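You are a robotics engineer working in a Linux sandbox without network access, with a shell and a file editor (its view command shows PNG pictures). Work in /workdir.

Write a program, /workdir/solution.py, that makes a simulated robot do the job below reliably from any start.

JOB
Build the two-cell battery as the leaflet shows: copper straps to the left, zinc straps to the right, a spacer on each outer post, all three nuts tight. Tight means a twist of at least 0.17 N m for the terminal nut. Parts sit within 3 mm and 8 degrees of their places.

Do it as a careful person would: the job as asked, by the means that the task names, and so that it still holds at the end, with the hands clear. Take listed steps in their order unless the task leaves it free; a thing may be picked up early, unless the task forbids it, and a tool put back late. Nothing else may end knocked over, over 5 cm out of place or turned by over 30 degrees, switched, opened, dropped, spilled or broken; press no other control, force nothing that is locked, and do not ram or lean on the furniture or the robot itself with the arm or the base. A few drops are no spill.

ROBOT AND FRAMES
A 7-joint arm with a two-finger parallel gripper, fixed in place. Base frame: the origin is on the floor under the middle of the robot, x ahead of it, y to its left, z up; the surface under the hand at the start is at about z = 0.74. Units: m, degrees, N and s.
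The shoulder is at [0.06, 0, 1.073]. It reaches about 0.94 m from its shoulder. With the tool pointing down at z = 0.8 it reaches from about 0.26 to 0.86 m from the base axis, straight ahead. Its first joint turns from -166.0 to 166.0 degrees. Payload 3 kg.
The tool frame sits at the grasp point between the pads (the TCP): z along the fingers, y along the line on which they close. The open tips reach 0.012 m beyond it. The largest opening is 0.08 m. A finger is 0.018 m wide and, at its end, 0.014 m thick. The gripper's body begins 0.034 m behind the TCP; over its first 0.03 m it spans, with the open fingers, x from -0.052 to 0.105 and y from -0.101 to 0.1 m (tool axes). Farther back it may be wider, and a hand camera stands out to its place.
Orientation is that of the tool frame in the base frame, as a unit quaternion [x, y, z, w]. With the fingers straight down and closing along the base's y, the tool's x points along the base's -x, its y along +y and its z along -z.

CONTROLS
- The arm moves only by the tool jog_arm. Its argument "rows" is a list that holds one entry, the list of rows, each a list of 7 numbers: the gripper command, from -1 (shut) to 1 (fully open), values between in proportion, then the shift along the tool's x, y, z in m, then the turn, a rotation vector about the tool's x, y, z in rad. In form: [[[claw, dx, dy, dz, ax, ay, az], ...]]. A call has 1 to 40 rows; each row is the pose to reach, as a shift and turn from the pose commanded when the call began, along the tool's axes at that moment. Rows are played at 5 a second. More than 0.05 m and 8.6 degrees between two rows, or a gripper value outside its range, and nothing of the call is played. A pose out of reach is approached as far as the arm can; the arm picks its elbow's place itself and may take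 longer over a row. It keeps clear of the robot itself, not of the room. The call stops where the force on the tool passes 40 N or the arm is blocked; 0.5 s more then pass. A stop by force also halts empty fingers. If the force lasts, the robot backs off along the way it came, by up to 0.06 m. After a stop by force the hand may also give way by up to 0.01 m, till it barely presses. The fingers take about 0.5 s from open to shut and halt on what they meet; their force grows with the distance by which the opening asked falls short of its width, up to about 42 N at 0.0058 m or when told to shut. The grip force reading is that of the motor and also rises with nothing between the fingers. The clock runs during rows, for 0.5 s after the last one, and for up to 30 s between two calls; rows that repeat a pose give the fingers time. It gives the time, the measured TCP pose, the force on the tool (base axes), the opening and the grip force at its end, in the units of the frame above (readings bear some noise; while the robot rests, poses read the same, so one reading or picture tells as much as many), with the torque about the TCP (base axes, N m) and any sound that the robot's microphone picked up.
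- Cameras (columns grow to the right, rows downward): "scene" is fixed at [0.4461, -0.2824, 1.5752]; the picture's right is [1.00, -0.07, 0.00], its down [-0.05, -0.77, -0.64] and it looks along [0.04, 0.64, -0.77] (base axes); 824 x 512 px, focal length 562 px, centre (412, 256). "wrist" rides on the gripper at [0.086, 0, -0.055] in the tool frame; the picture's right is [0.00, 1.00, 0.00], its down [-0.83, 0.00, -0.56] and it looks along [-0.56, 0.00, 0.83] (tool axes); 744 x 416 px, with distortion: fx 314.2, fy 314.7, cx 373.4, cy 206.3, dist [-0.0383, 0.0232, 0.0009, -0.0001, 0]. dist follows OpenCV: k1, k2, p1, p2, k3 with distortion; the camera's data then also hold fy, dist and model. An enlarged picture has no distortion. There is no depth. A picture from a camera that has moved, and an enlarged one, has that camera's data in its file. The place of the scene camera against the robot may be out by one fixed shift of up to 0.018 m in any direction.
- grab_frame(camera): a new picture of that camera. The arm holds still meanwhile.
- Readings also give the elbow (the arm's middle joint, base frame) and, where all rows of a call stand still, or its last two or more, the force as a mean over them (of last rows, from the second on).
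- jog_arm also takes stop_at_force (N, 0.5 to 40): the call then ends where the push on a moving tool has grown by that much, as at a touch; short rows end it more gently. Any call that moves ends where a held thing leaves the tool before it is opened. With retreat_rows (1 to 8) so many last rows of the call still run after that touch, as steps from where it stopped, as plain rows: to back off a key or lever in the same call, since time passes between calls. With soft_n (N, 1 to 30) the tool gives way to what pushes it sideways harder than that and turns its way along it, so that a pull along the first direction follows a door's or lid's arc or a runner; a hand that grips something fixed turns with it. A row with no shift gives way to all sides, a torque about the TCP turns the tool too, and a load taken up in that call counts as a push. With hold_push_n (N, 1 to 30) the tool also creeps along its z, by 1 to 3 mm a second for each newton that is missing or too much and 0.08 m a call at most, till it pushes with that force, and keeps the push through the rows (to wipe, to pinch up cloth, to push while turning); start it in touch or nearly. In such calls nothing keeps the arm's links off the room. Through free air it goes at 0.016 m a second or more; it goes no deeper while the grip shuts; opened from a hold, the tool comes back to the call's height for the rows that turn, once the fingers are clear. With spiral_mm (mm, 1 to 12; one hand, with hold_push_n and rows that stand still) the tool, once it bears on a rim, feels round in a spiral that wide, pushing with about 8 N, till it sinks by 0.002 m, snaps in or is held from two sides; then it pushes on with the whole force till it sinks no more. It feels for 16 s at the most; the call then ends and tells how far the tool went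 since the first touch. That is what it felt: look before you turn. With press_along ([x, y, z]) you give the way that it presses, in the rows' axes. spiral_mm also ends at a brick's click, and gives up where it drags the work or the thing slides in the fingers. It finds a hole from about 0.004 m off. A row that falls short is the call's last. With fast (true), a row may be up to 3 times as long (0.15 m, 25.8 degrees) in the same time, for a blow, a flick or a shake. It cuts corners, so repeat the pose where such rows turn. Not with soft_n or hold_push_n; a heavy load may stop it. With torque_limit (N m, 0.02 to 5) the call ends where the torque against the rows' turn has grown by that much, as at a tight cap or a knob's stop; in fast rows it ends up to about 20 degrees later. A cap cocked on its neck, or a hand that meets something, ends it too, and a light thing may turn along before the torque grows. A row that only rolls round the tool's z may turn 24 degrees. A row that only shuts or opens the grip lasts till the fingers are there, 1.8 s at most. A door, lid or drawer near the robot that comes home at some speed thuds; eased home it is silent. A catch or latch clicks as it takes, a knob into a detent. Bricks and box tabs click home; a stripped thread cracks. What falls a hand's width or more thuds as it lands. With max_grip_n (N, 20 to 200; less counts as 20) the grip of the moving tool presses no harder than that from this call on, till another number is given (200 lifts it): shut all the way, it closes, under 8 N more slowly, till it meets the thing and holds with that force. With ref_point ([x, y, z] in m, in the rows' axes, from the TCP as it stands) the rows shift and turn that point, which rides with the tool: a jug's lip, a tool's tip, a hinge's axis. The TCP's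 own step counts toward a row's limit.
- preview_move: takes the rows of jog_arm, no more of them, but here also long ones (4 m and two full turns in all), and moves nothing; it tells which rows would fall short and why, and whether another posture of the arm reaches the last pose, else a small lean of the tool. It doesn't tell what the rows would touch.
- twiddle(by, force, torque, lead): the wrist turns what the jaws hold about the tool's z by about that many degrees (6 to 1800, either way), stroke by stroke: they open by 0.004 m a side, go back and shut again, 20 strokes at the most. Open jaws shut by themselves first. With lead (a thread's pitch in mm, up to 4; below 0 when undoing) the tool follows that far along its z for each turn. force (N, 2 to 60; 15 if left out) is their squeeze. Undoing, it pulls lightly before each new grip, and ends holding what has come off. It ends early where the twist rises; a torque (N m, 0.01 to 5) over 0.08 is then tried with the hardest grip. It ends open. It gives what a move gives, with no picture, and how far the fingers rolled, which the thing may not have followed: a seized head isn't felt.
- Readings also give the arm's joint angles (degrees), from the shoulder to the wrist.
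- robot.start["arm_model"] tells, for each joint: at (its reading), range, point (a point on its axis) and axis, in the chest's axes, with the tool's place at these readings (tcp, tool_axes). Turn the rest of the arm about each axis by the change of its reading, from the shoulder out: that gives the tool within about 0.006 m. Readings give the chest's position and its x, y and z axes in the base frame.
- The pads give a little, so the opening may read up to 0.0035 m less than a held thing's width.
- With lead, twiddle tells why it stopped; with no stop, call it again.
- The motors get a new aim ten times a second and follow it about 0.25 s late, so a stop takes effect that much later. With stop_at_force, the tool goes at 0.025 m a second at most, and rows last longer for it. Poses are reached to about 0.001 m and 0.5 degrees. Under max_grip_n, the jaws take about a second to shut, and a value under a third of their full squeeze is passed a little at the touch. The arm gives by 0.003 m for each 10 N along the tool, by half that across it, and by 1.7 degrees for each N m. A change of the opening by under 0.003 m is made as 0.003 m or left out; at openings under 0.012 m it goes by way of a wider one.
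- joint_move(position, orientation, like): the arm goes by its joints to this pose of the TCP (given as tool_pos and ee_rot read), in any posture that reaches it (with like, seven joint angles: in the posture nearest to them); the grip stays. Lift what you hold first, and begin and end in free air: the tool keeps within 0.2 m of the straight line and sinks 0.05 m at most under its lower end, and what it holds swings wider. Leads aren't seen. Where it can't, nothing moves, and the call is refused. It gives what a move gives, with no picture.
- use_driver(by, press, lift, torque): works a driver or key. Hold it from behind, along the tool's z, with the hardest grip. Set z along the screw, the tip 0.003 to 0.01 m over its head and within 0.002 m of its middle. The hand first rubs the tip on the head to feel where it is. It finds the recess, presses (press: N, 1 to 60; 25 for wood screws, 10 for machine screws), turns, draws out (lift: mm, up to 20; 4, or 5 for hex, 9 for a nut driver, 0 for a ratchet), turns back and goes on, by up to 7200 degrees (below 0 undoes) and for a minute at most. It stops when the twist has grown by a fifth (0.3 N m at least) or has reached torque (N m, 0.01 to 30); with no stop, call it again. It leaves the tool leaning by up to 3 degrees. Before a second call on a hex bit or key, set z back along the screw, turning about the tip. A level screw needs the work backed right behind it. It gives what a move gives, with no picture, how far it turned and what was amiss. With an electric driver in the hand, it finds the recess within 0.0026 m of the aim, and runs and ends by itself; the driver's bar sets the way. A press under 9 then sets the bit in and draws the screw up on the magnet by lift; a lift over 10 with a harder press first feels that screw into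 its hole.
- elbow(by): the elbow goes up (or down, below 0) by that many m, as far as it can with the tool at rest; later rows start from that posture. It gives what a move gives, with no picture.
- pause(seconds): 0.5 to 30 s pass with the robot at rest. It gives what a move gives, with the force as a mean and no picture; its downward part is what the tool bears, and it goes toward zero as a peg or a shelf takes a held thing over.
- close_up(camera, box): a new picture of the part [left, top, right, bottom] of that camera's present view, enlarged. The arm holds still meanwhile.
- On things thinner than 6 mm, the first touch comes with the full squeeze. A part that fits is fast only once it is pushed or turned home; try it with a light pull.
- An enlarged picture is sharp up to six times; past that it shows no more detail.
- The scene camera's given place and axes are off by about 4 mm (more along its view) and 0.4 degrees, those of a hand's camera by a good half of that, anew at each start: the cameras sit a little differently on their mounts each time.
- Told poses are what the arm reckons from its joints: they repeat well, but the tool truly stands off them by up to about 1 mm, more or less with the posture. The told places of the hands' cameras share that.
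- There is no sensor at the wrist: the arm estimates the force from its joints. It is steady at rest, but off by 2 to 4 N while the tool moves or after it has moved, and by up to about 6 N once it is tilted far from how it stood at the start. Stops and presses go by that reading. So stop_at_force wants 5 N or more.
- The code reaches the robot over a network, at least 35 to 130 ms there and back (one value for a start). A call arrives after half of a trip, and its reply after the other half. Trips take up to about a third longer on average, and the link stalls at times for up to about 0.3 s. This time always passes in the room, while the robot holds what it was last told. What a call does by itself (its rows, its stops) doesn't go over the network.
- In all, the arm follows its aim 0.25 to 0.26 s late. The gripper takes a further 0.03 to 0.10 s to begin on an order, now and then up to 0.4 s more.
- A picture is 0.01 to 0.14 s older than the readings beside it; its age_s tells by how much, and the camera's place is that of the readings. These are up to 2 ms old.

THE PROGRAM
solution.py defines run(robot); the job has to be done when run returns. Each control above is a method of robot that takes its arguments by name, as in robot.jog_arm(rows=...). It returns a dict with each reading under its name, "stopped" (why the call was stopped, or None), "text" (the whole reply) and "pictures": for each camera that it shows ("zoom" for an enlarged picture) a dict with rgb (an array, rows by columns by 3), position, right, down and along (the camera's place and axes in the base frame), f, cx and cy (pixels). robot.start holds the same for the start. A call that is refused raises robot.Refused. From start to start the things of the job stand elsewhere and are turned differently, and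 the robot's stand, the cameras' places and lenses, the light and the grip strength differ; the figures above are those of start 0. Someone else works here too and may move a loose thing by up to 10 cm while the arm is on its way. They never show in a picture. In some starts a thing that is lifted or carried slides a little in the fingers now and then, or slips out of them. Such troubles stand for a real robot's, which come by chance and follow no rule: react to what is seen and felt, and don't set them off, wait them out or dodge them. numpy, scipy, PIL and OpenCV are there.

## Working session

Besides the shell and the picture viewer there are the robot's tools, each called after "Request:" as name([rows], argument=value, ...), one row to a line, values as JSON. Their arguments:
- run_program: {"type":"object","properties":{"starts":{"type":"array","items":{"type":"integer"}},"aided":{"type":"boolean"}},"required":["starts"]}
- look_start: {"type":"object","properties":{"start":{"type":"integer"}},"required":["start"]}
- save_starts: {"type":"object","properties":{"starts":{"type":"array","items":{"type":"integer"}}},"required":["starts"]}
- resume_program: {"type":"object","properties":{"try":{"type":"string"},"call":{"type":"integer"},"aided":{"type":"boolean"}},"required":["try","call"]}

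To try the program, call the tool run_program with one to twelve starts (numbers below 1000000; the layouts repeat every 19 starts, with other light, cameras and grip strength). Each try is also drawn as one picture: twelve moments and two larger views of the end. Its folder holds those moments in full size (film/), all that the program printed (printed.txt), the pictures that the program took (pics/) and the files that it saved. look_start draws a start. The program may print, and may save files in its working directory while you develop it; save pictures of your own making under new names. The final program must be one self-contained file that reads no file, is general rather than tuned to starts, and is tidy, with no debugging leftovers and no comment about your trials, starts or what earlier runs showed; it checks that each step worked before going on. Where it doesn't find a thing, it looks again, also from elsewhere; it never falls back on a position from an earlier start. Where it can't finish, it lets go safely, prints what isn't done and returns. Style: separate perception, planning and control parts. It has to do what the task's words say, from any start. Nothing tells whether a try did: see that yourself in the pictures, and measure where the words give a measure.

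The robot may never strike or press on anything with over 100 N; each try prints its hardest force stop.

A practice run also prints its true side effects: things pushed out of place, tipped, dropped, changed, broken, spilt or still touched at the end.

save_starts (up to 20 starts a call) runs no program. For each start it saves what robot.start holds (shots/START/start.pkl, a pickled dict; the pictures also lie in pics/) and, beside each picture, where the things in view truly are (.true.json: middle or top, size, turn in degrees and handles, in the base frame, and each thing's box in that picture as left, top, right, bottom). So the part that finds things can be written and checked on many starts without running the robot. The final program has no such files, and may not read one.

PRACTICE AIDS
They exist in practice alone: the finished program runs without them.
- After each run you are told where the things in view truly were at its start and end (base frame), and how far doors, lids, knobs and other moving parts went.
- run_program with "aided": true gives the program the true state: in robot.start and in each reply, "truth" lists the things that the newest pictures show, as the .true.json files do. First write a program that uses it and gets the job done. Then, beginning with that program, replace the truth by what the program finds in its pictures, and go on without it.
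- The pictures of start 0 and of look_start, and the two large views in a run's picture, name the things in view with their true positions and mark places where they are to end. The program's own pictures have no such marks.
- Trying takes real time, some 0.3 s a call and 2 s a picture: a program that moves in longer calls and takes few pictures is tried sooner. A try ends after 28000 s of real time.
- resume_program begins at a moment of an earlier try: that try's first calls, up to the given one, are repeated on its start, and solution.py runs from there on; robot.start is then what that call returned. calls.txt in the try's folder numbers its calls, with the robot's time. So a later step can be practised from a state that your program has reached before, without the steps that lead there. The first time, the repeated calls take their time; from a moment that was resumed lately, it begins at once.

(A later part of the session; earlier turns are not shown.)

Request:
run_program(starts=[152,155,158,160,163,165,167,168], aided=true)

```text
start 152: the program ran to its end; ended at 723 s after 265 calls; force stops 0; side effects: none; picture: runs/029_start152/film.png
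truly, at the start (base frame, m): battery jar middle [0.373, 0.368, 0.769], turned 110.0 degrees; copper sleeve middle [0.436, 0.468, 0.785], turned -138.0 degrees; porous pot middle [0.671, 0.38, 0.781], turned -132.0 degrees; zinc rod middle [0.751, 0.125, 0.797], turned -58.0 degrees; spacer washer middle [0.511, 0.155, 0.758], turned -46.0 degrees; battery jar middle [0.354, 0.496, 0.769], turned -52.0 degrees; copper sleeve middle [0.387, 0.617, 0.785], turned 36.0 degrees; porous pot middle [0.56, 0.009, 0.781], turned 111.0 degrees; zinc rod middle [0.795, 0.153, 0.797], turned -58.0 degrees; spacer washer middle [0.545, 0.119, 0.758], turned -46.0 degrees; terminal nut middle [0.451, 0.307, 0.747], turned 159.0 degrees; terminal nut middle [0.329, 0.309, 0.747], turned 9.0 degrees; terminal nut middle [0.503, 0.24, 0.747], turned 42.0 degrees
truly, at the end (base frame, m): battery jar middle [0.6, 0.275, 0.781], turned 152.0 degrees; copper sleeve middle [0.587, 0.287, 0.801], turned -45.0 degrees; porous pot middle [0.599, 0.275, 0.797], turned -72.0 degrees; zinc rod middle [0.548, 0.326, 0.813], turned -45.0 degrees; spacer washer middle [0.635, 0.24, 0.844], turned -18.0 degrees; battery jar middle [0.528, 0.346, 0.781], turned 173.0 degrees; copper sleeve middle [0.517, 0.358, 0.801], turned -45.0 degrees; porous pot middle [0.529, 0.345, 0.797], turned -159.0 degrees; zinc rod middle [0.898, 0.103, 0.748], turned -46.0 degrees; spacer washer middle [0.493, 0.381, 0.848], turned -2.0 degrees; terminal nut middle [0.451, 0.307, 0.747], turned 159.0 degrees; terminal nut middle [0.329, 0.309, 0.747], turned 9.0 degrees; terminal nut middle [0.503, 0.24, 0.747], turned 42.0 degrees; rod block middle [0.772, 0.141, 0.76], turned -57.0 degrees; parts board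 middle [0.476, 0.191, 0.748], turned -46.0 degrees
left zinc rod: the part slipped out of the fingers
right zinc rod: the part slipped out of the fingers
Stopped: there is no zinc rod that the hand can get at
Not done: right zinc rod, left nut, middle nut, right nut
real 981 cpu 160 s 397 MB sim 723.2

start 155: the program ran to its end; ended at 896 s after 346 calls; force stops 0; side effects: none; picture: runs/029_start155/film.png
truly, at the start (base frame, m): battery jar middle [0.228, 0.441, 0.769], turned 70.0 degrees; copper sleeve middle [0.596, 0.441, 0.785], turned 63.0 degrees; porous pot middle [0.562, 0.049, 0.781], turned 75.0 degrees; zinc rod middle [0.576, 0.16, 0.797], turned -64.0 degrees; spacer washer middle [0.433, 0.25, 0.758], turned -45.0 degrees; battery jar middle [0.166, 0.515, 0.769], turned 24.0 degrees; copper sleeve middle [0.371, 0.656, 0.785], turned -17.0 degrees; porous pot middle [0.727, 0.302, 0.781], turned 131.0 degrees; zinc rod middle [0.622, 0.182, 0.797], turned -64.0 degrees; spacer washer middle [0.469, 0.214, 0.758], turned -45.0 degrees; terminal nut middle [0.329, 0.553, 0.747], turned -36.0 degrees; terminal nut middle [0.277, 0.303, 0.747], turned -47.0 degrees; terminal nut middle [0.402, 0.356, 0.747], turned 13.0 degrees; rod block middle [0.598, 0.172, 0.76], turned -64.0 degrees
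truly, at the end (base frame, m): battery jar middle [0.529, 0.346, 0.781], turned 52.0 degrees; copper sleeve middle [0.446, 0.428, 0.801], turned -45.0 degrees; porous pot middle [0.458, 0.417, 0.797], turned 165.0 degrees; zinc rod middle [0.548, 0.327, 0.813], turned -45.0 degrees; spacer washer middle [0.423, 0.452, 0.848], turned -51.0 degrees; battery jar middle [0.458, 0.415, 0.781], turned 5.0 degrees; copper sleeve middle [0.517, 0.358, 0.801], turned -45.0 degrees; porous pot middle [0.528, 0.345, 0.797], turned -169.0 degrees; zinc rod middle [0.477, 0.398, 0.813], turned -46.0 degrees; spacer washer middle [0.564, 0.31, 0.844], turned 0.0 degrees; terminal nut middle [0.423, 0.451, 0.863], turned -11.0 degrees; terminal nut middle [0.494, 0.38, 0.857], turned -49.0 degrees; terminal nut middle [0.564, 0.31, 0.863], turned 98.0 degrees; rod block middle [0.598, 0.172, 0.76], turned -64.0 degrees; parts board middle [0.398, 0.285, 0.748], turned -45.0 degrees; leaflet middle [0.673, 0.628, 0.873], turned -49.0 degrees
right porous pot: the part slipped out of the fingers
The battery is built and its three nuts are tight.
real 1196 cpu 82 s 387 MB sim 895.8

start 158: the program ran to its end; ended at 1007 s after 373 calls; force stops 0; side effects: none; picture: runs/029_start158/film.png
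truly, at the start (base frame, m): battery jar middle [0.198, 0.365, 0.769], turned -110.0 degrees; copper sleeve middle [0.231, 0.586, 0.785], turned 165.0 degrees; porous pot middle [0.66, 0.279, 0.781], turned 150.0 degrees; zinc rod middle [0.7, 0.158, 0.797], turned -54.0 degrees; spacer washer middle [0.496, 0.167, 0.758], turned -52.0 degrees; battery jar middle [0.157, 0.473, 0.769], turned 156.0 degrees; copper sleeve middle [0.356, 0.425, 0.785], turned 75.0 degrees; porous pot middle [0.633, 0.023, 0.781], turned -48.0 degrees; zinc rod middle [0.742, 0.188, 0.797], turned -54.0 degrees; spacer washer middle [0.527, 0.127, 0.758], turned -52.0 degrees; terminal nut middle [0.272, 0.321, 0.747], turned 125.0 degrees; terminal nut middle [0.377, 0.132, 0.747], turned 106.0 degrees; terminal nut middle [0.435, 0.234, 0.755], turned -42.0 degrees; parts board middle [0.465, 0.206, 0.748], turned -52.0 degrees; rod block middle [0.72, 0.174, 0.76], turned -54.0 degrees
truly, at the end (base frame, m): battery jar middle [0.529, 0.275, 0.781], turned -123.0 degrees; copper sleeve middle [0.516, 0.286, 0.801], turned -45.0 degrees; porous pot middle [0.458, 0.345, 0.797], turned 134.0 degrees; zinc rod middle [0.547, 0.256, 0.813], turned -45.0 degrees; spacer washer middle [0.423, 0.381, 0.848], turned -52.0 degrees; battery jar middle [0.459, 0.345, 0.781], turned 146.0 degrees; copper sleeve middle [0.446, 0.358, 0.801], turned -45.0 degrees; porous pot middle [0.529, 0.275, 0.797], turned -16.0 degrees; zinc rod middle [0.477, 0.327, 0.813], turned -46.0 degrees; spacer washer middle [0.564, 0.24, 0.844], turned -37.0 degrees; terminal nut middle [0.423, 0.381, 0.863], turned 140.0 degrees; terminal nut middle [0.493, 0.31, 0.857], turned 121.0 degrees; terminal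 nut middle [0.564, 0.239, 0.863], turned 15.0 degrees; parts board middle [0.465, 0.206, 0.748], turned -52.0 degrees; rod block middle [0.72, 0.174, 0.76], turned -54.0 degrees; leaflet middle [0.669, 0.526, 0.873], turned -42.0 degrees
left porous pot: the part slipped out of the fingers
left porous pot: the part slipped out of the fingers
right porous pot: the part slipped out of the fingers
right porous pot: the part slipped out of the fingers
left spacer: the part slipped out of the fingers
right nut: the part slipped out of the fingers
The battery is built and its three nuts are tight.
real 1350 cpu 123 s 365 MB sim 1006.6

start 160: the program ran to its end; ended at 1145 s after 414 calls; force stops 0; side effects: none; picture: runs/029_start160/film.png
truly, at the start (base frame, m): battery jar middle [0.519, 0.064, 0.769], turned -161.0 degrees; copper sleeve middle [0.311, 0.467, 0.785], turned -21.0 degrees; porous pot middle [0.619, 0.371, 0.781], turned -59.0 degrees; zinc rod middle [0.714, 0.219, 0.797], turned -82.0 degrees; spacer washer middle [0.529, 0.215, 0.758], turned -51.0 degrees; battery jar middle [0.177, 0.488, 0.769], turned 104.0 degrees; copper sleeve middle [0.324, 0.626, 0.785], turned -57.0 degrees; porous pot middle [0.658, 0.035, 0.781], turned 167.0 degrees; zinc rod middle [0.765, 0.225, 0.797], turned -82.0 degrees; spacer washer middle [0.56, 0.176, 0.758], turned -51.0 degrees; terminal nut middle [0.349, 0.272, 0.747], turned -166.0 degrees; terminal nut middle [0.407, 0.227, 0.747], turned 134.0 degrees; terminal nut middle [0.421, 0.167, 0.747], turned -68.0 degrees; parts board middle [0.497, 0.254, 0.748], turned -51.0 degrees; rod block middle [0.74, 0.223, 0.76], turned -82.0 degrees
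truly, at the end (base frame, m): battery jar middle [0.493, 0.38, 0.781], turned -113.0 degrees; copper sleeve middle [0.481, 0.393, 0.801], turned -45.0 degrees; porous pot middle [0.564, 0.31, 0.797], turned 31.0 degrees; zinc rod middle [0.511, 0.363, 0.813], turned -45.0 degrees; spacer washer middle [0.6, 0.274, 0.844], turned -6.0 degrees; battery jar middle [0.564, 0.311, 0.781], turned -60.0 degrees; copper sleeve middle [0.552, 0.322, 0.801], turned -45.0 degrees; porous pot middle [0.494, 0.38, 0.797], turned -104.0 degrees; zinc rod middle [0.583, 0.291, 0.813], turned -45.0 degrees; spacer washer middle [0.458, 0.416, 0.848], turned -52.0 degrees; terminal nut middle [0.458, 0.416, 0.863], turned -167.0 degrees; terminal nut middle [0.6, 0.275, 0.863], turned 177.0 degrees; terminal nut middle [0.529, 0.345, 0.857], turned -42.0 degrees; parts board middle [0.497, 0.254, 0.748], turned -51.0 degrees; rod block middle [0.74, 0.223, 0.76], turned -82.0 degrees; leaflet middle [0.756, 0.53, 0.873], turned -49.0 degrees
truly, parts that move: lab balance side door slides from 0 (shut) to 108 (open) mm: 0 at the start, 0 to 0 on the way, 0 at the end
left jar: the part slipped out of the fingers
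left jar: the jar is not where it should be
left copper sleeve: the part slipped out of the fingers
right copper sleeve: the part slipped out of the fingers
middle nut: the part slipped out of the fingers
The battery is built and its three nuts are tight.
real 1502 cpu 112 s 409 MB sim 1144.7

start 163: the program ran to its end; ended at 1298 s after 487 calls; force stops 0; side effects: none; picture: runs/029_start163/film.png
truly, at the start (base frame, m): battery jar middle [0.131, 0.623, 0.769], turned -26.0 degrees; copper sleeve middle [0.332, 0.617, 0.785], turned -62.0 degrees; porous pot middle [0.513, 0.323, 0.781], turned 121.0 degrees; zinc rod middle [0.703, 0.361, 0.797], turned -14.0 degrees; spacer washer middle [0.441, 0.292, 0.758], turned -42.0 degrees; battery jar middle [0.288, 0.475, 0.769], turned -84.0 degrees; copper sleeve middle [0.489, 0.544, 0.785], turned 66.0 degrees; porous pot middle [0.593, 0.238, 0.781], turned 34.0 degrees; zinc rod middle [0.716, 0.411, 0.797], turned -14.0 degrees; spacer washer middle [0.478, 0.258, 0.758], turned -42.0 degrees; terminal nut middle [0.194, 0.505, 0.747], turned 55.0 degrees; terminal nut middle [0.333, 0.297, 0.747], turned 83.0 degrees; terminal nut middle [0.467, 0.355, 0.747], turned -151.0 degrees; parts board middle [0.404, 0.325, 0.748], turned -42.0 degrees
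truly, at the end (base frame, m): battery jar middle [0.529, 0.417, 0.781], turned -175.0 degrees; copper sleeve middle [0.517, 0.429, 0.801], turned -42.0 degrees; porous pot middle [0.529, 0.416, 0.797], turned 167.0 degrees; zinc rod middle [0.547, 0.398, 0.813], turned -45.0 degrees; spacer washer middle [0.565, 0.381, 0.844], turned -27.0 degrees; battery jar middle [0.458, 0.487, 0.781], turned 158.0 degrees; copper sleeve middle [0.446, 0.499, 0.801], turned -45.0 degrees; porous pot middle [0.458, 0.486, 0.797], turned 94.0 degrees; zinc rod middle [0.477, 0.468, 0.813], turned -46.0 degrees; spacer washer middle [0.423, 0.522, 0.848], turned 3.0 degrees; terminal nut middle [0.423, 0.522, 0.863], turned 32.0 degrees; terminal nut middle [0.494, 0.451, 0.857], turned 81.0 degrees; terminal nut middle [0.564, 0.38, 0.863], turned -80.0 degrees; rod block middle [0.707, 0.385, 0.76], turned -14.0 degrees; parts board middle [0.404, 0.325, 0.748], turned -42.0 degrees; leaflet middle [0.74, 0.643, 0.873], turned -49.0 degrees
truly, parts that move: lab balance tare button slides from 0 (shut) to 2 (open) mm: -0 at the start, -0 to -0 on the way, -0 at the end; lab balance side door slides from 0 (shut) to 108 (open) mm: 0 at the start, 0 to 0 on the way, 0 at the end
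left zinc rod: the part slipped out of the fingers
right zinc rod: the part slipped out of the fingers
left nut: the hand met something on its way to the part
middle nut: the part slipped out of the fingers
The battery is built and its three nuts are tight.
real 1680 cpu 114 s 440 MB sim 1297.9

start 165: the program ran to its end; ended at 865 s after 325 calls; force stops 0; side effects: none; picture: runs/029_start165/film.png
truly, at the start (base frame, m): battery jar middle [0.103, 0.486, 0.769], turned 72.0 degrees; copper sleeve middle [0.418, 0.554, 0.785], turned 162.0 degrees; porous pot middle [0.493, 0.207, 0.781], turned 104.0 degrees; zinc rod middle [0.638, 0.288, 0.797], turned -28.0 degrees; spacer washer middle [0.334, 0.255, 0.758], turned -41.0 degrees; battery jar middle [0.227, 0.535, 0.769], turned 91.0 degrees; copper sleeve middle [0.337, 0.639, 0.785], turned 13.0 degrees; porous pot middle [0.443, 0.244, 0.781], turned -163.0 degrees; zinc rod middle [0.662, 0.334, 0.797], turned -28.0 degrees; spacer washer middle [0.371, 0.222, 0.758], turned -41.0 degrees; terminal nut middle [0.289, 0.393, 0.747], turned 110.0 degrees; terminal nut middle [0.244, 0.341, 0.755], turned 68.0 degrees; terminal nut middle [0.339, 0.349, 0.747], turned -163.0 degrees; parts board middle [0.296, 0.288, 0.748], turned -41.0 degrees
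truly, at the end (base frame, m): battery jar middle [0.387, 0.416, 0.781], turned -78.0 degrees; copper sleeve middle [0.446, 0.357, 0.801], turned -45.0 degrees; porous pot middle [0.458, 0.345, 0.797], turned 165.0 degrees; zinc rod middle [0.477, 0.326, 0.813], turned -45.0 degrees; spacer washer middle [0.352, 0.452, 0.848], turned -26.0 degrees; battery jar middle [0.458, 0.345, 0.781], turned 86.0 degrees; copper sleeve middle [0.376, 0.428, 0.801], turned -45.0 degrees; porous pot middle [0.387, 0.415, 0.797], turned -133.0 degrees; zinc rod middle [0.407, 0.398, 0.813], turned -46.0 degrees; spacer washer middle [0.494, 0.31, 0.844], turned -40.0 degrees; terminal nut middle [0.423, 0.38, 0.857], turned 126.0 degrees; terminal nut middle [0.352, 0.451, 0.863], turned 54.0 degrees; terminal nut middle [0.494, 0.31, 0.863], turned -123.0 degrees; rod block middle [0.649, 0.312, 0.76], turned -28.0 degrees; parts board middle [0.301, 0.288, 0.748], turned -41.0 degrees; leaflet middle [0.654, 0.574, 0.873], turned -48.0 degrees
right copper sleeve: the copper sleeve is not where it should be
left spacer: the part slipped out of the fingers
The battery is built and its three nuts are tight.
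real 1140 cpu 92 s 416 MB sim 865.3

start 167: the program ran to its end; ended at 1728 s after 578 calls; force stops 0; side effects: none; picture: runs/029_start167/film.png
truly, at the start (base frame, m): battery jar middle [0.308, 0.432, 0.769], turned -117.0 degrees; copper sleeve middle [0.228, 0.589, 0.785], turned -65.0 degrees; porous pot middle [0.678, 0.415, 0.781], turned -57.0 degrees; zinc rod middle [0.816, 0.264, 0.797], turned -42.0 degrees; spacer washer middle [0.53, 0.279, 0.758], turned -44.0 degrees; battery jar middle [0.204, 0.47, 0.769], turned 31.0 degrees; copper sleeve middle [0.352, 0.533, 0.785], turned 34.0 degrees; porous pot middle [0.627, 0.084, 0.781], turned 14.0 degrees; zinc rod middle [0.851, 0.303, 0.797], turned -42.0 degrees; spacer washer middle [0.566, 0.244, 0.758], turned -44.0 degrees; terminal nut middle [0.43, 0.287, 0.747], turned -35.0 degrees; terminal nut middle [0.336, 0.366, 0.747], turned 137.0 degrees; terminal nut middle [0.496, 0.166, 0.747], turned -57.0 degrees; parts board middle [0.494, 0.314, 0.748], turned -44.0 degrees; weight tray middle [0.148, 0.813, 0.907], turned -45.0 degrees
truly, at the end (base frame, m): battery jar middle [0.6, 0.345, 0.781], turned -112.0 degrees; copper sleeve middle [0.587, 0.357, 0.801], turned -45.0 degrees; porous pot middle [0.529, 0.415, 0.797], turned 33.0 degrees; zinc rod middle [0.816, 0.264, 0.797], turned -42.0 degrees; spacer washer middle [0.53, 0.279, 0.758], turned -44.0 degrees; battery jar middle [0.528, 0.416, 0.781], turned 1.0 degrees; copper sleeve middle [0.517, 0.428, 0.801], turned -45.0 degrees; porous pot middle [0.672, 0.047, 0.781], turned -57.0 degrees; zinc rod middle [0.851, 0.303, 0.797], turned -42.0 degrees; spacer washer middle [0.566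, 0.244, 0.758], turned -44.0 degrees; terminal nut middle [0.43, 0.287, 0.747], turned -35.0 degrees; terminal nut middle [0.336, 0.366, 0.747], turned 137.0 degrees; terminal nut middle [0.496, 0.166, 0.747], turned -57.0 degrees; rod block middle [0.833, 0.284, 0.76], turned -42.0 degrees; parts board middle [0.494, 0.314, 0.748], turned -44.0 degrees
truly, parts that move: dishes drawer slides from 0 (shut) to 380 (open) mm: 0 at the start, 0 to 0 on the way, 0 at the end
left jar: the jar is not where it should be
right copper sleeve: the part slipped out of the fingers
left porous pot: the part slipped out of the fingers
Stopped: the right porous pot did not work out
Not done: right porous pot, left spacer, right spacer, left zinc rod, right zinc rod, left nut, middle nut, right nut
real 2156 cpu 417 s 411 MB sim 1728.2

start 168: the program ran to its end; ended at 884 s after 337 calls; force stops 0; side effects: none; picture: runs/029_start168/film.png
truly, at the start (base frame, m): battery jar middle [0.388, 0.545, 0.769], turned -160.0 degrees; copper sleeve middle [0.273, 0.511, 0.785], turned -150.0 degrees; porous pot middle [0.668, 0.064, 0.781], turned -152.0 degrees; zinc rod middle [0.754, 0.311, 0.797], turned -50.0 degrees; spacer washer middle [0.469, 0.285, 0.758], turned -45.0 degrees; battery jar middle [0.147, 0.53, 0.769], turned -98.0 degrees; copper sleeve middle [0.339, 0.731, 0.785], turned -28.0 degrees; porous pot middle [0.774, 0.2, 0.781], turned 121.0 degrees; zinc rod middle [0.794, 0.344, 0.797], turned -50.0 degrees; spacer washer middle [0.504, 0.25, 0.758], turned -45.0 degrees; terminal nut middle [0.256, 0.403, 0.747], turned -143.0 degrees; terminal nut middle [0.293, 0.434, 0.747], turned 146.0 degrees; terminal nut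 middle [0.545, 0.282, 0.747], turned 6.0 degrees; safety spectacles middle [-0.04, 0.751, 0.924], turned -55.0 degrees; 20 g calibration weight middle [0.127, 0.834, 0.916], turned -45.0 degrees; weight tray middle [0.113, 0.849, 0.907], turned -45.0 degrees
truly, at the end (base frame, m): battery jar middle [0.564, 0.38, 0.781], turned -175.0 degrees; copper sleeve middle [0.481, 0.463, 0.801], turned -45.0 degrees; porous pot middle [0.494, 0.451, 0.797], turned -2.0 degrees; zinc rod middle [0.513, 0.433, 0.813], turned -45.0 degrees; spacer washer middle [0.458, 0.486, 0.848], turned -47.0 degrees; battery jar middle [0.494, 0.451, 0.781], turned -113.0 degrees; copper sleeve middle [0.552, 0.393, 0.801], turned -45.0 degrees; porous pot middle [0.564, 0.38, 0.797], turned 75.0 degrees; zinc rod middle [0.583, 0.361, 0.813], turned -45.0 degrees; spacer washer middle [0.6, 0.346, 0.844], turned -45.0 degrees; terminal nut middle [0.458, 0.486, 0.863], turned -83.0 degrees; terminal nut middle [0.529, 0.416, 0.857], turned 142.0 degrees; terminal nut middle [0.6, 0.345, 0.863], turned 36.0 degrees; rod block middle [0.773, 0.328, 0.76], turned -50.0 degrees; parts board middle [0.433, 0.32, 0.748], turned -45.0 degrees; leaflet middle [0.784, 0.609, 0.873], turned -34.0 degrees
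truly, parts that move: lab balance tare button slides from 0 (shut) to 2 (open) mm: -0 at the start, -0 to -0 on the way, -0 at the end; lab balance side door slides from 0 (shut) to 108 (open) mm: 0 at the start, 0 to 0 on the way, 0 at the end
left porous pot: the part slipped out of the fingers
right nut: the part slipped out of the fingers
The battery is built and its three nuts are tight.
real 1225 cpu 89 s 352 MB sim 884.4
```

```bash
cd /workdir; grep -n "^== \|^!!\|INJECT" runs/029_start167/log.txt | cut -c1-170
```

```text
30:== left jar direct cost 1.8 depth 0.0180 off 0.0000 tilt 0/0 roll 60/63 r 0.50 at [0.308 0.431 0.74 ]  [real 159 cpu 38 s 370 MB]
34:!! left jar: the jar is not where it should be
56:== left jar direct cost 1.8 depth 0.0180 off 0.0000 tilt 0/0 roll 62/63 r 0.49 at [0.205 0.469 0.74 ]  [real 193 cpu 47 s 370 MB]
82:== right jar direct cost 2.4 depth 0.0180 off 0.0000 tilt 0/0 roll 48/72 r 0.56 at [0.362 0.473 0.741]  [real 240 cpu 49 s 370 MB]
110:== left copper sleeve direct cost 1.4 depth 0.0130 off 0.0000 tilt 0/0 roll -12/-72 r 0.62 at [0.367 0.542 0.741]  [real 301 cpu 56 s 370 MB]
135:== right copper sleeve direct cost 7.3 depth 0.0116 off 0.0057 tilt 10/10 roll 71/132 r 0.60 at [0.235 0.573 0.739]  [real 363 cpu 61 s 370 MB]
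143:INJECT at 0.122
144:!! right copper sleeve: the part slipped out of the fingers
163:== right copper sleeve direct cost 7.3 depth 0.0116 off 0.0057 tilt 10/10 roll 71/132 r 0.60 at [0.236 0.571 0.74 ]  [real 410 cpu 69 s 411 MB]
187:== left porous pot direct cost 1.3 depth 0.0105 off 0.0000 tilt 0/0 roll 52/93 r 0.57 at [0.627 0.083 0.741]  [real 473 cpu 74 s 411 MB]
195:INJECT at 0.122
196:!! left porous pot: the part slipped out of the fingers
214:== left porous pot direct cost 1.3 depth 0.0105 off 0.0000 tilt 0/0 roll 11/93 r 0.74 at [0.677 0.414 0.741]  [real 514 cpu 82 s 411 MB]
239:== right porous pot direct cost 9.5 depth 0.0075 off 0.0012 tilt 51/38 roll 186/87 r 0.60 at [0.739 0.11  0.757]  [real 569 cpu 85 s 411 MB]
263:== right porous pot direct cost 1.3 depth 0.0105 off 0.0000 tilt 0/0 roll 88/102 r 0.64 at [0.604 0.335 0.757]  [real 618 cpu 87 s 411 MB]
268:== right porous pot STAGE porous pot 179>180 cost 38.2 depth 0.0990 off 0.0000 tilt 1/0 roll 100/41 r 0.64 at [0.598 0.345 0.838]  [real 625 cpu 90 s 411 MB]
293:== right porous pot PUSH [0.673 0.045 0.821] lean 180
314:== right porous pot STAGE porous pot 180>180 cost 36.2 depth 0.0890 off 0.0000 tilt 0/0 roll 38/41 r 0.63 at [0.69  0.074 0.822]  [real 737 cpu 111 s 411 MB]
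339:== right porous pot PUSH [0.673 0.047 0.821] lean 180
385:== right porous pot STAGE porous pot 180>180 cost 36.2 depth 0.0890 off 0.0000 tilt 0/0 roll 82/41 r 0.61 at [0.672 0.012 0.822]  [real 855 cpu 144 s 411 MB]
410:== right porous pot PUSH [0.674 0.046 0.821] lean 180
431:== right porous pot STAGE porous pot 180>180 cost 36.2 depth 0.0890 off 0.0000 tilt 0/0 roll 44/41 r 0.64 at [0.691 0.075 0.822]  [real 964 cpu 163 s 411 MB]
458:== right porous pot PUSH [0.673 0.046 0.821] lean 180
479:== right porous pot STAGE porous pot 180>180 cost 36.2 depth 0.0890 off 0.0000 tilt 0/0 roll 48/41 r 0.63 at [0.688 0.075 0.823]  [real 1068 cpu 180 s 411 MB]
504:== right porous pot PUSH [0.672 0.047 0.821] lean 180
550:== right porous pot STAGE porous pot 180>180 cost 36.2 depth 0.0890 off 0.0000 tilt 0/0 roll 40/41 r 0.64 at [0.696 0.071 0.822]  [real 1218 cpu 207 s 411 MB]
574:== right porous pot PUSH [0.672 0.046 0.821] lean 180
620:== right porous pot STAGE porous pot 179>180 cost 36.2 depth 0.0890 off 0.0000 tilt 1/0 roll 40/41 r 0.64 at [0.695 0.07  0.822]  [real 1352 cpu 236 s 411 MB]
645:== right porous pot PUSH [0.673 0.046 0.821] lean 180
666:== right porous pot STAGE porous pot 180>180 cost 36.2 depth 0.0890 off 0.0000 tilt 0/0 roll 51/41 r 0.63 at [0.689 0.076 0.821]  [real 1444 cpu 253 s 411 MB]
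693:== right porous pot PUSH [0.672 0.046 0.821] lean 180
714:== right porous pot STAGE porous pot 180>180 cost 36.2 depth 0.0890 off 0.0000 tilt 0/0 roll 47/41 r 0.64 at [0.695 0.07  0.822]  [real 1547 cpu 277 s 411 MB]
738:== right porous pot PUSH [0.673 0.046 0.821] lean 180
759:== right porous pot STAGE porous pot 180>180 cost 36.2 depth 0.0890 off 0.0000 tilt 0/0 roll 51/41 r 0.63 at [0.69  0.075 0.822]  [real 1651 cpu 305 s 411 MB]
783:== right porous pot PUSH [0.673 0.046 0.821] lean 180
829:== right porous pot STAGE porous pot 180>180 cost 36.2 depth 0.0890 off 0.0000 tilt 0/0 roll 40/41 r 0.64 at [0.696 0.069 0.822]  [real 1784 cpu 339 s 411 MB]
855:== right porous pot PUSH [0.673 0.046 0.821] lean 180
876:== right porous pot STAGE porous pot 180>180 cost 36.2 depth 0.0890 off 0.0000 tilt 0/0 roll 39/41 r 0.64 at [0.697 0.07  0.821]  [real 1896 cpu 366 s 411 MB]
902:== right porous pot PUSH [0.672 0.046 0.821] lean 180
923:== right porous pot STAGE porous pot 180>180 cost 36.2 depth 0.0890 off 0.0000 tilt 0/0 roll 38/41 r 0.64 at [0.696 0.07  0.823]  [real 2001 cpu 390 s 411 MB]
948:== right porous pot PUSH [0.673 0.046 0.821] lean 180
969:== right porous pot STAGE porous pot 180>180 cost 36.2 depth 0.0890 off 0.0000 tilt 0/0 roll 43/41 r 0.63 at [0.69  0.075 0.82 ]  [real 2111 cpu 416 s 411 MB]
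990:!! Stopped: the right porous pot did not work out
994:!! Not done: right porous pot, left spacer, right spacer, left zinc rod, right zinc rod, left nut, middle nut, right nut
```

```bash
cd /workdir; grep -n -A200 -m1 "^== right zinc" runs/029_start152/log.txt | grep -v "^[0-9]*-#[0-9]* \(jog\|look\)" | cut -c1-190
```

```text
273:== right zinc rod STAGE zinc rod 90>0 cost 16.5 depth 0.0080 off 0.0016 tilt 47/52 roll -81/51 r 0.73 at [0.782 0.168 0.789]  [real 665 cpu 76 s 360 MB]
277-  locate zinc rod q0.71 s0.61 moved [-0.2 -0.2 -1.8] rot [ 0.   0.2 -0.4] lean 90.4 TRUTH d=[-0.6 0.0 -0.0] tilt 90 dyaw 0.6
281-INJECT at 0.078
282-!! right zinc rod: the part slipped out of the fingers
289-  locate rod block q0.86 s2.00 moved [-0.4 1.8 0.0] rot [-0.  -0.1 -0.1] lean 0.0 TRUTH d=[-0.1 0.8 0.7] tilt 0
290-  locate parts board q0.79 s0.93 moved [1.4 1.9 0.7] rot [-0.1  0.  -0.5] lean 0.1 TRUTH d=[0.1 2.5 -0.2] tilt 0
291-  locate nut q0.86 s0.89 moved [0.7 1.7 0.3] rot [ 0. -0.  0.] lean 0.0 TRUTH d=[-1.2 3.1 -0.3] tilt 0
292-  locate nut q0.86 s0.91 moved [0.7 2.0 0.1] rot [-0. -0.  0.] lean 0.0 TRUTH d=[-1.6 3.4 -0.2] tilt 0
293-  locate nut q0.00 s0.00 moved [0.0 0.0 -1.0] rot [ 0. -0. -0.] lean 0.0 TRUTH d=[0.4 1.1 0.0] tilt 0
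294-  search zinc rod anyhow q0.64 s1.7 [0.775 0.171 0.788] l90 TRUTH d=[-0.6 -1.2 1.4] tilt 90 dyaw 0.7
297-  locate zinc rod q0.84 s0.79 moved [0.4 -0.3 -0.9] rot [ 0.3  0.2 -0.5] lean 90.3 TRUTH d=[-0.3 -1.5 0.5] tilt 90 dyaw 0.9
298-== right zinc rod PUSH [0.776 0.17  0.788] lean 90
308-  locate rod block q0.88 s1.94 moved [0.1 0.1 -0.2] rot [0.  0.1 0. ] lean 0.0 TRUTH d=[-0.1 0.9 0.5] tilt 0
309-  locate parts board q0.87 s0.95 moved [-0.6 -1.5 -0.7] rot [ 0.1 -0.   0.5] lean 0.1 TRUTH d=[-0.5 1.1 -0.8] tilt 0
310-  locate nut q0.85 s0.87 moved [-0.2 -1.2 -0.3] rot [-0. -0. -0.] lean 0.0 TRUTH d=[-1.4 1.9 -0.6] tilt 0
311-  locate nut q0.84 s0.89 moved [-0.4 -1.4 -0.2] rot [ 0.  0. -0.] lean 0.0 TRUTH d=[-1.9 2.0 -0.4] tilt 0
312-  locate nut q0.00 s0.00 moved [0.0 0.0 -1.0] rot [ 0. -0. -0.] lean 0.0 TRUTH d=[0.4 1.1 0.0] tilt 0
313-  locate zinc rod q0.52 s1.54 moved [2.9 -0.9 -4.4] rot [  0.1 -10.1  -1. ] lean 82.7 TRUTH d=[-4.5 2.5 1.6] tilt 90 dyaw -0.7
314-== right zinc rod direct cost 11.7 depth 0.0080 off 0.0016 tilt 41/52 roll 99/98 r 0.73 at [0.785 0.17  0.776]  [real 757 cpu 95 s 360 MB]
317-  locate zinc rod q0.82 s0.96 moved [4.6 -0.4 4.6] rot [10.7  1.   0.3] lean 90.3 TRUTH d=[-3.7 2.1 0.8] tilt 90 dyaw 0.8
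320-  locate zinc rod q0.81 s0.79 moved [0.1 0.4 -0.4] rot [-0.  -0.  -1.7] lean 90.3 TRUTH d=[-4.1 2.5 -0.1] tilt 90 dyaw 0.8
321-== right zinc rod PUSH [0.796 0.17  0.788] lean 90
331-  locate rod block q0.87 s1.92 moved [-0.2 -0.0 -0.1] rot [ 0. -0. -0.] lean 0.0 TRUTH d=[-0.3 0.8 0.5] tilt 0
332-  locate parts board q0.86 s0.79 moved [-0.4 0.4 -0.2] rot [-0.   0.  -0.1] lean 0.1 TRUTH d=[-0.9 1.5 -1.1] tilt 0
333-  locate nut q0.84 s0.87 moved [0.1 0.3 0.0] rot [ 0. -0.  0.] lean 0.0 TRUTH d=[-1.3 2.2 -0.6] tilt 0
334-  locate nut q0.83 s0.82 moved [0.4 0.0 0.1] rot [-0. -0. -0.] lean 0.0 TRUTH d=[-1.5 2.0 -0.3] tilt 0
335-  locate nut q0.00 s0.00 moved [0.0 0.0 -1.0] rot [ 0. -0. -0.] lean 0.0 TRUTH d=[0.4 1.1 0.0] tilt 0
336-  locate zinc rod q0.50 s1.53 moved [2.7 -2.0 -4.1] rot [ 0.6 -9.3  1.6] lean 83.5 TRUTH d=[-12.2 7.5 1.3] tilt 90 dyaw -1.5
339-  locate zinc rod q0.83 s0.89 moved [5.1 -1.0 4.2] rot [ 9.8  1.3 -0.4] lean 90.9 TRUTH d=[-11.9 6.5 0.6] tilt 90 dyaw 0.5
340-== right zinc rod PUSH [0.816 0.164 0.788] lean 91
350-  locate rod block q0.84 s1.83 moved [0.0 -0.0 0.5] rot [-0.   0.   0.1] lean 0.0 TRUTH d=[-0.2 0.8 1.0] tilt 0
351-  locate parts board q0.86 s0.85 moved [-0.4 0.1 0.1] rot [-0.   0.   0.1] lean 0.1 TRUTH d=[-1.4 1.6 -0.9] tilt 0
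352-  locate nut q0.84 s0.88 moved [-0.6 0.2 0.1] rot [-0.  0. -0.] lean 0.0 TRUTH d=[-1.9 2.4 -0.5] tilt 0
353-  locate nut q0.84 s0.90 moved [-0.7 0.4 0.1] rot [ 0. -0. -0.] lean 0.0 TRUTH d=[-2.2 2.4 -0.2] tilt 0
354-  locate nut q0.00 s0.00 moved [0.0 0.0 -1.0] rot [ 0. -0. -0.] lean 0.0 TRUTH d=[0.4 1.1 0.0] tilt 0
355-  locate zinc rod q0.15 s1.62 moved [4.4 4.0 2.6] rot [ 2.8  2.9 -3.2] lean 94.8 TRUTH d=[-63.3 42.5 21.9] tilt 90 dyaw 34.4
356-  search zinc rod anyhow q0.71 s1.9 [0.89  0.132 0.749] l91 TRUTH d=[-17.6 6.1 1.9] tilt 90 dyaw 0.4 | q0.63 s1.9 [0.89  0.132 0.754] l87 TRUTH d=[-18.0 6.2 10.2] tilt 90 dyaw -0.4 | q0.
360-  locate zinc rod q0.77 s0.90 moved [0.4 -0.5 -1.0] rot [-0.8 -0.4 -0.8] lean 90.0 TRUTH d=[-17.2 5.4 1.0] tilt 90 dyaw 0.1
361-== right zinc rod PUSH [0.89  0.131 0.747] lean 90
372-  locate rod block q0.86 s1.75 moved [0.5 -0.2 0.8] rot [ 0.  -0.1  0. ] lean 0.1 TRUTH d=[0.3 0.6 1.7] tilt 0
373-  locate parts board q0.91 s0.04 moved [0.2 0.3 0.9] rot [-0.1 -0.   0. ] lean 0.0 
374-  locate nut q0.00 s0.00 moved [0.0 0.0 0.5] rot [-0. -0. -0.] lean 0.0 TRUTH d=[-1.9 2.4 0.0] tilt 0
375-  locate nut q0.00 s0.00 moved [0.0 0.0 0.2] rot [ 0.  0. -0.] lean 0.0 TRUTH d=[-2.2 2.4 0.0] tilt 0
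376-  locate nut q0.00 s0.00 moved [0.0 0.0 -1.0] rot [ 0. -0. -0.] lean 0.0 TRUTH d=[0.4 1.1 0.0] tilt 0
377-  locate zinc rod q0.00 s0.00 moved [0.0 0.0 0.0] rot [ 0. -0. -0.] lean 90.0 TRUTH d=[-46.2 -21.6 1.0] tilt 90 dyaw -0.9
380-  locate zinc rod q0.22 s0.95 moved [-0.3 -0.6 1.5] rot [0.  0.9 0.1] lean 90.0 TRUTH d=[-46.4 -21.8 2.6] tilt 90 dyaw -0.0
393-  locate rod block q0.92 s3.63 moved [-0.3 0.5 -1.8] rot [-0.1  0.   0.1] lean 0.1 TRUTH d=[-0.0 1.1 -0.0] tilt 0
394-  locate parts board q0.84 s3.00 moved [1.7 -0.1 0.5] rot [-0.1 -0.  -0.1] lean 0.0 TRUTH d=[0.3 1.5 -0.4] tilt 0
395-  locate nut q0.84 s2.58 moved [1.9 -1.2 1.0] rot [-0.  0. -0.] lean 0.0 TRUTH d=[-0.0 1.1 0.5] tilt 0
396-  locate nut q0.82 s2.87 moved [2.1 -1.7 1.1] rot [-0.  0.  0.] lean 0.0 TRUTH d=[-0.2 0.7 0.9] tilt 0
397-  locate nut q0.80 s2.26 moved [-0.0 -0.0 0.0] rot [0. 0. 0.] lean 0.0 TRUTH d=[0.4 1.1 1.0] tilt 0
398-  search zinc rod anyhow q0.62 s3.0 [0.919 0.16  0.748] l92 TRUTH d=[-16.3 6.6 -0.8] tilt 90 dyaw 0.1
399-== right zinc rod PUSH [0.919 0.16  0.748] lean 92
402-  locate zinc rod q0.82 s0.91 moved [-0.9 -0.4 1.3] rot [-1.9 -0.  -1.1] lean 90.1 TRUTH d=[-17.2 6.2 1.3] tilt 90 dyaw 0.1
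403-== right zinc rod PUSH [0.919 0.159 0.747] lean 90
404-!! Stopped: there is no zinc rod that the hand can get at
408-!! Not done: right zinc rod, left nut, middle nut, right nut
409-END real 981 cpu 160 s 397 MB
```

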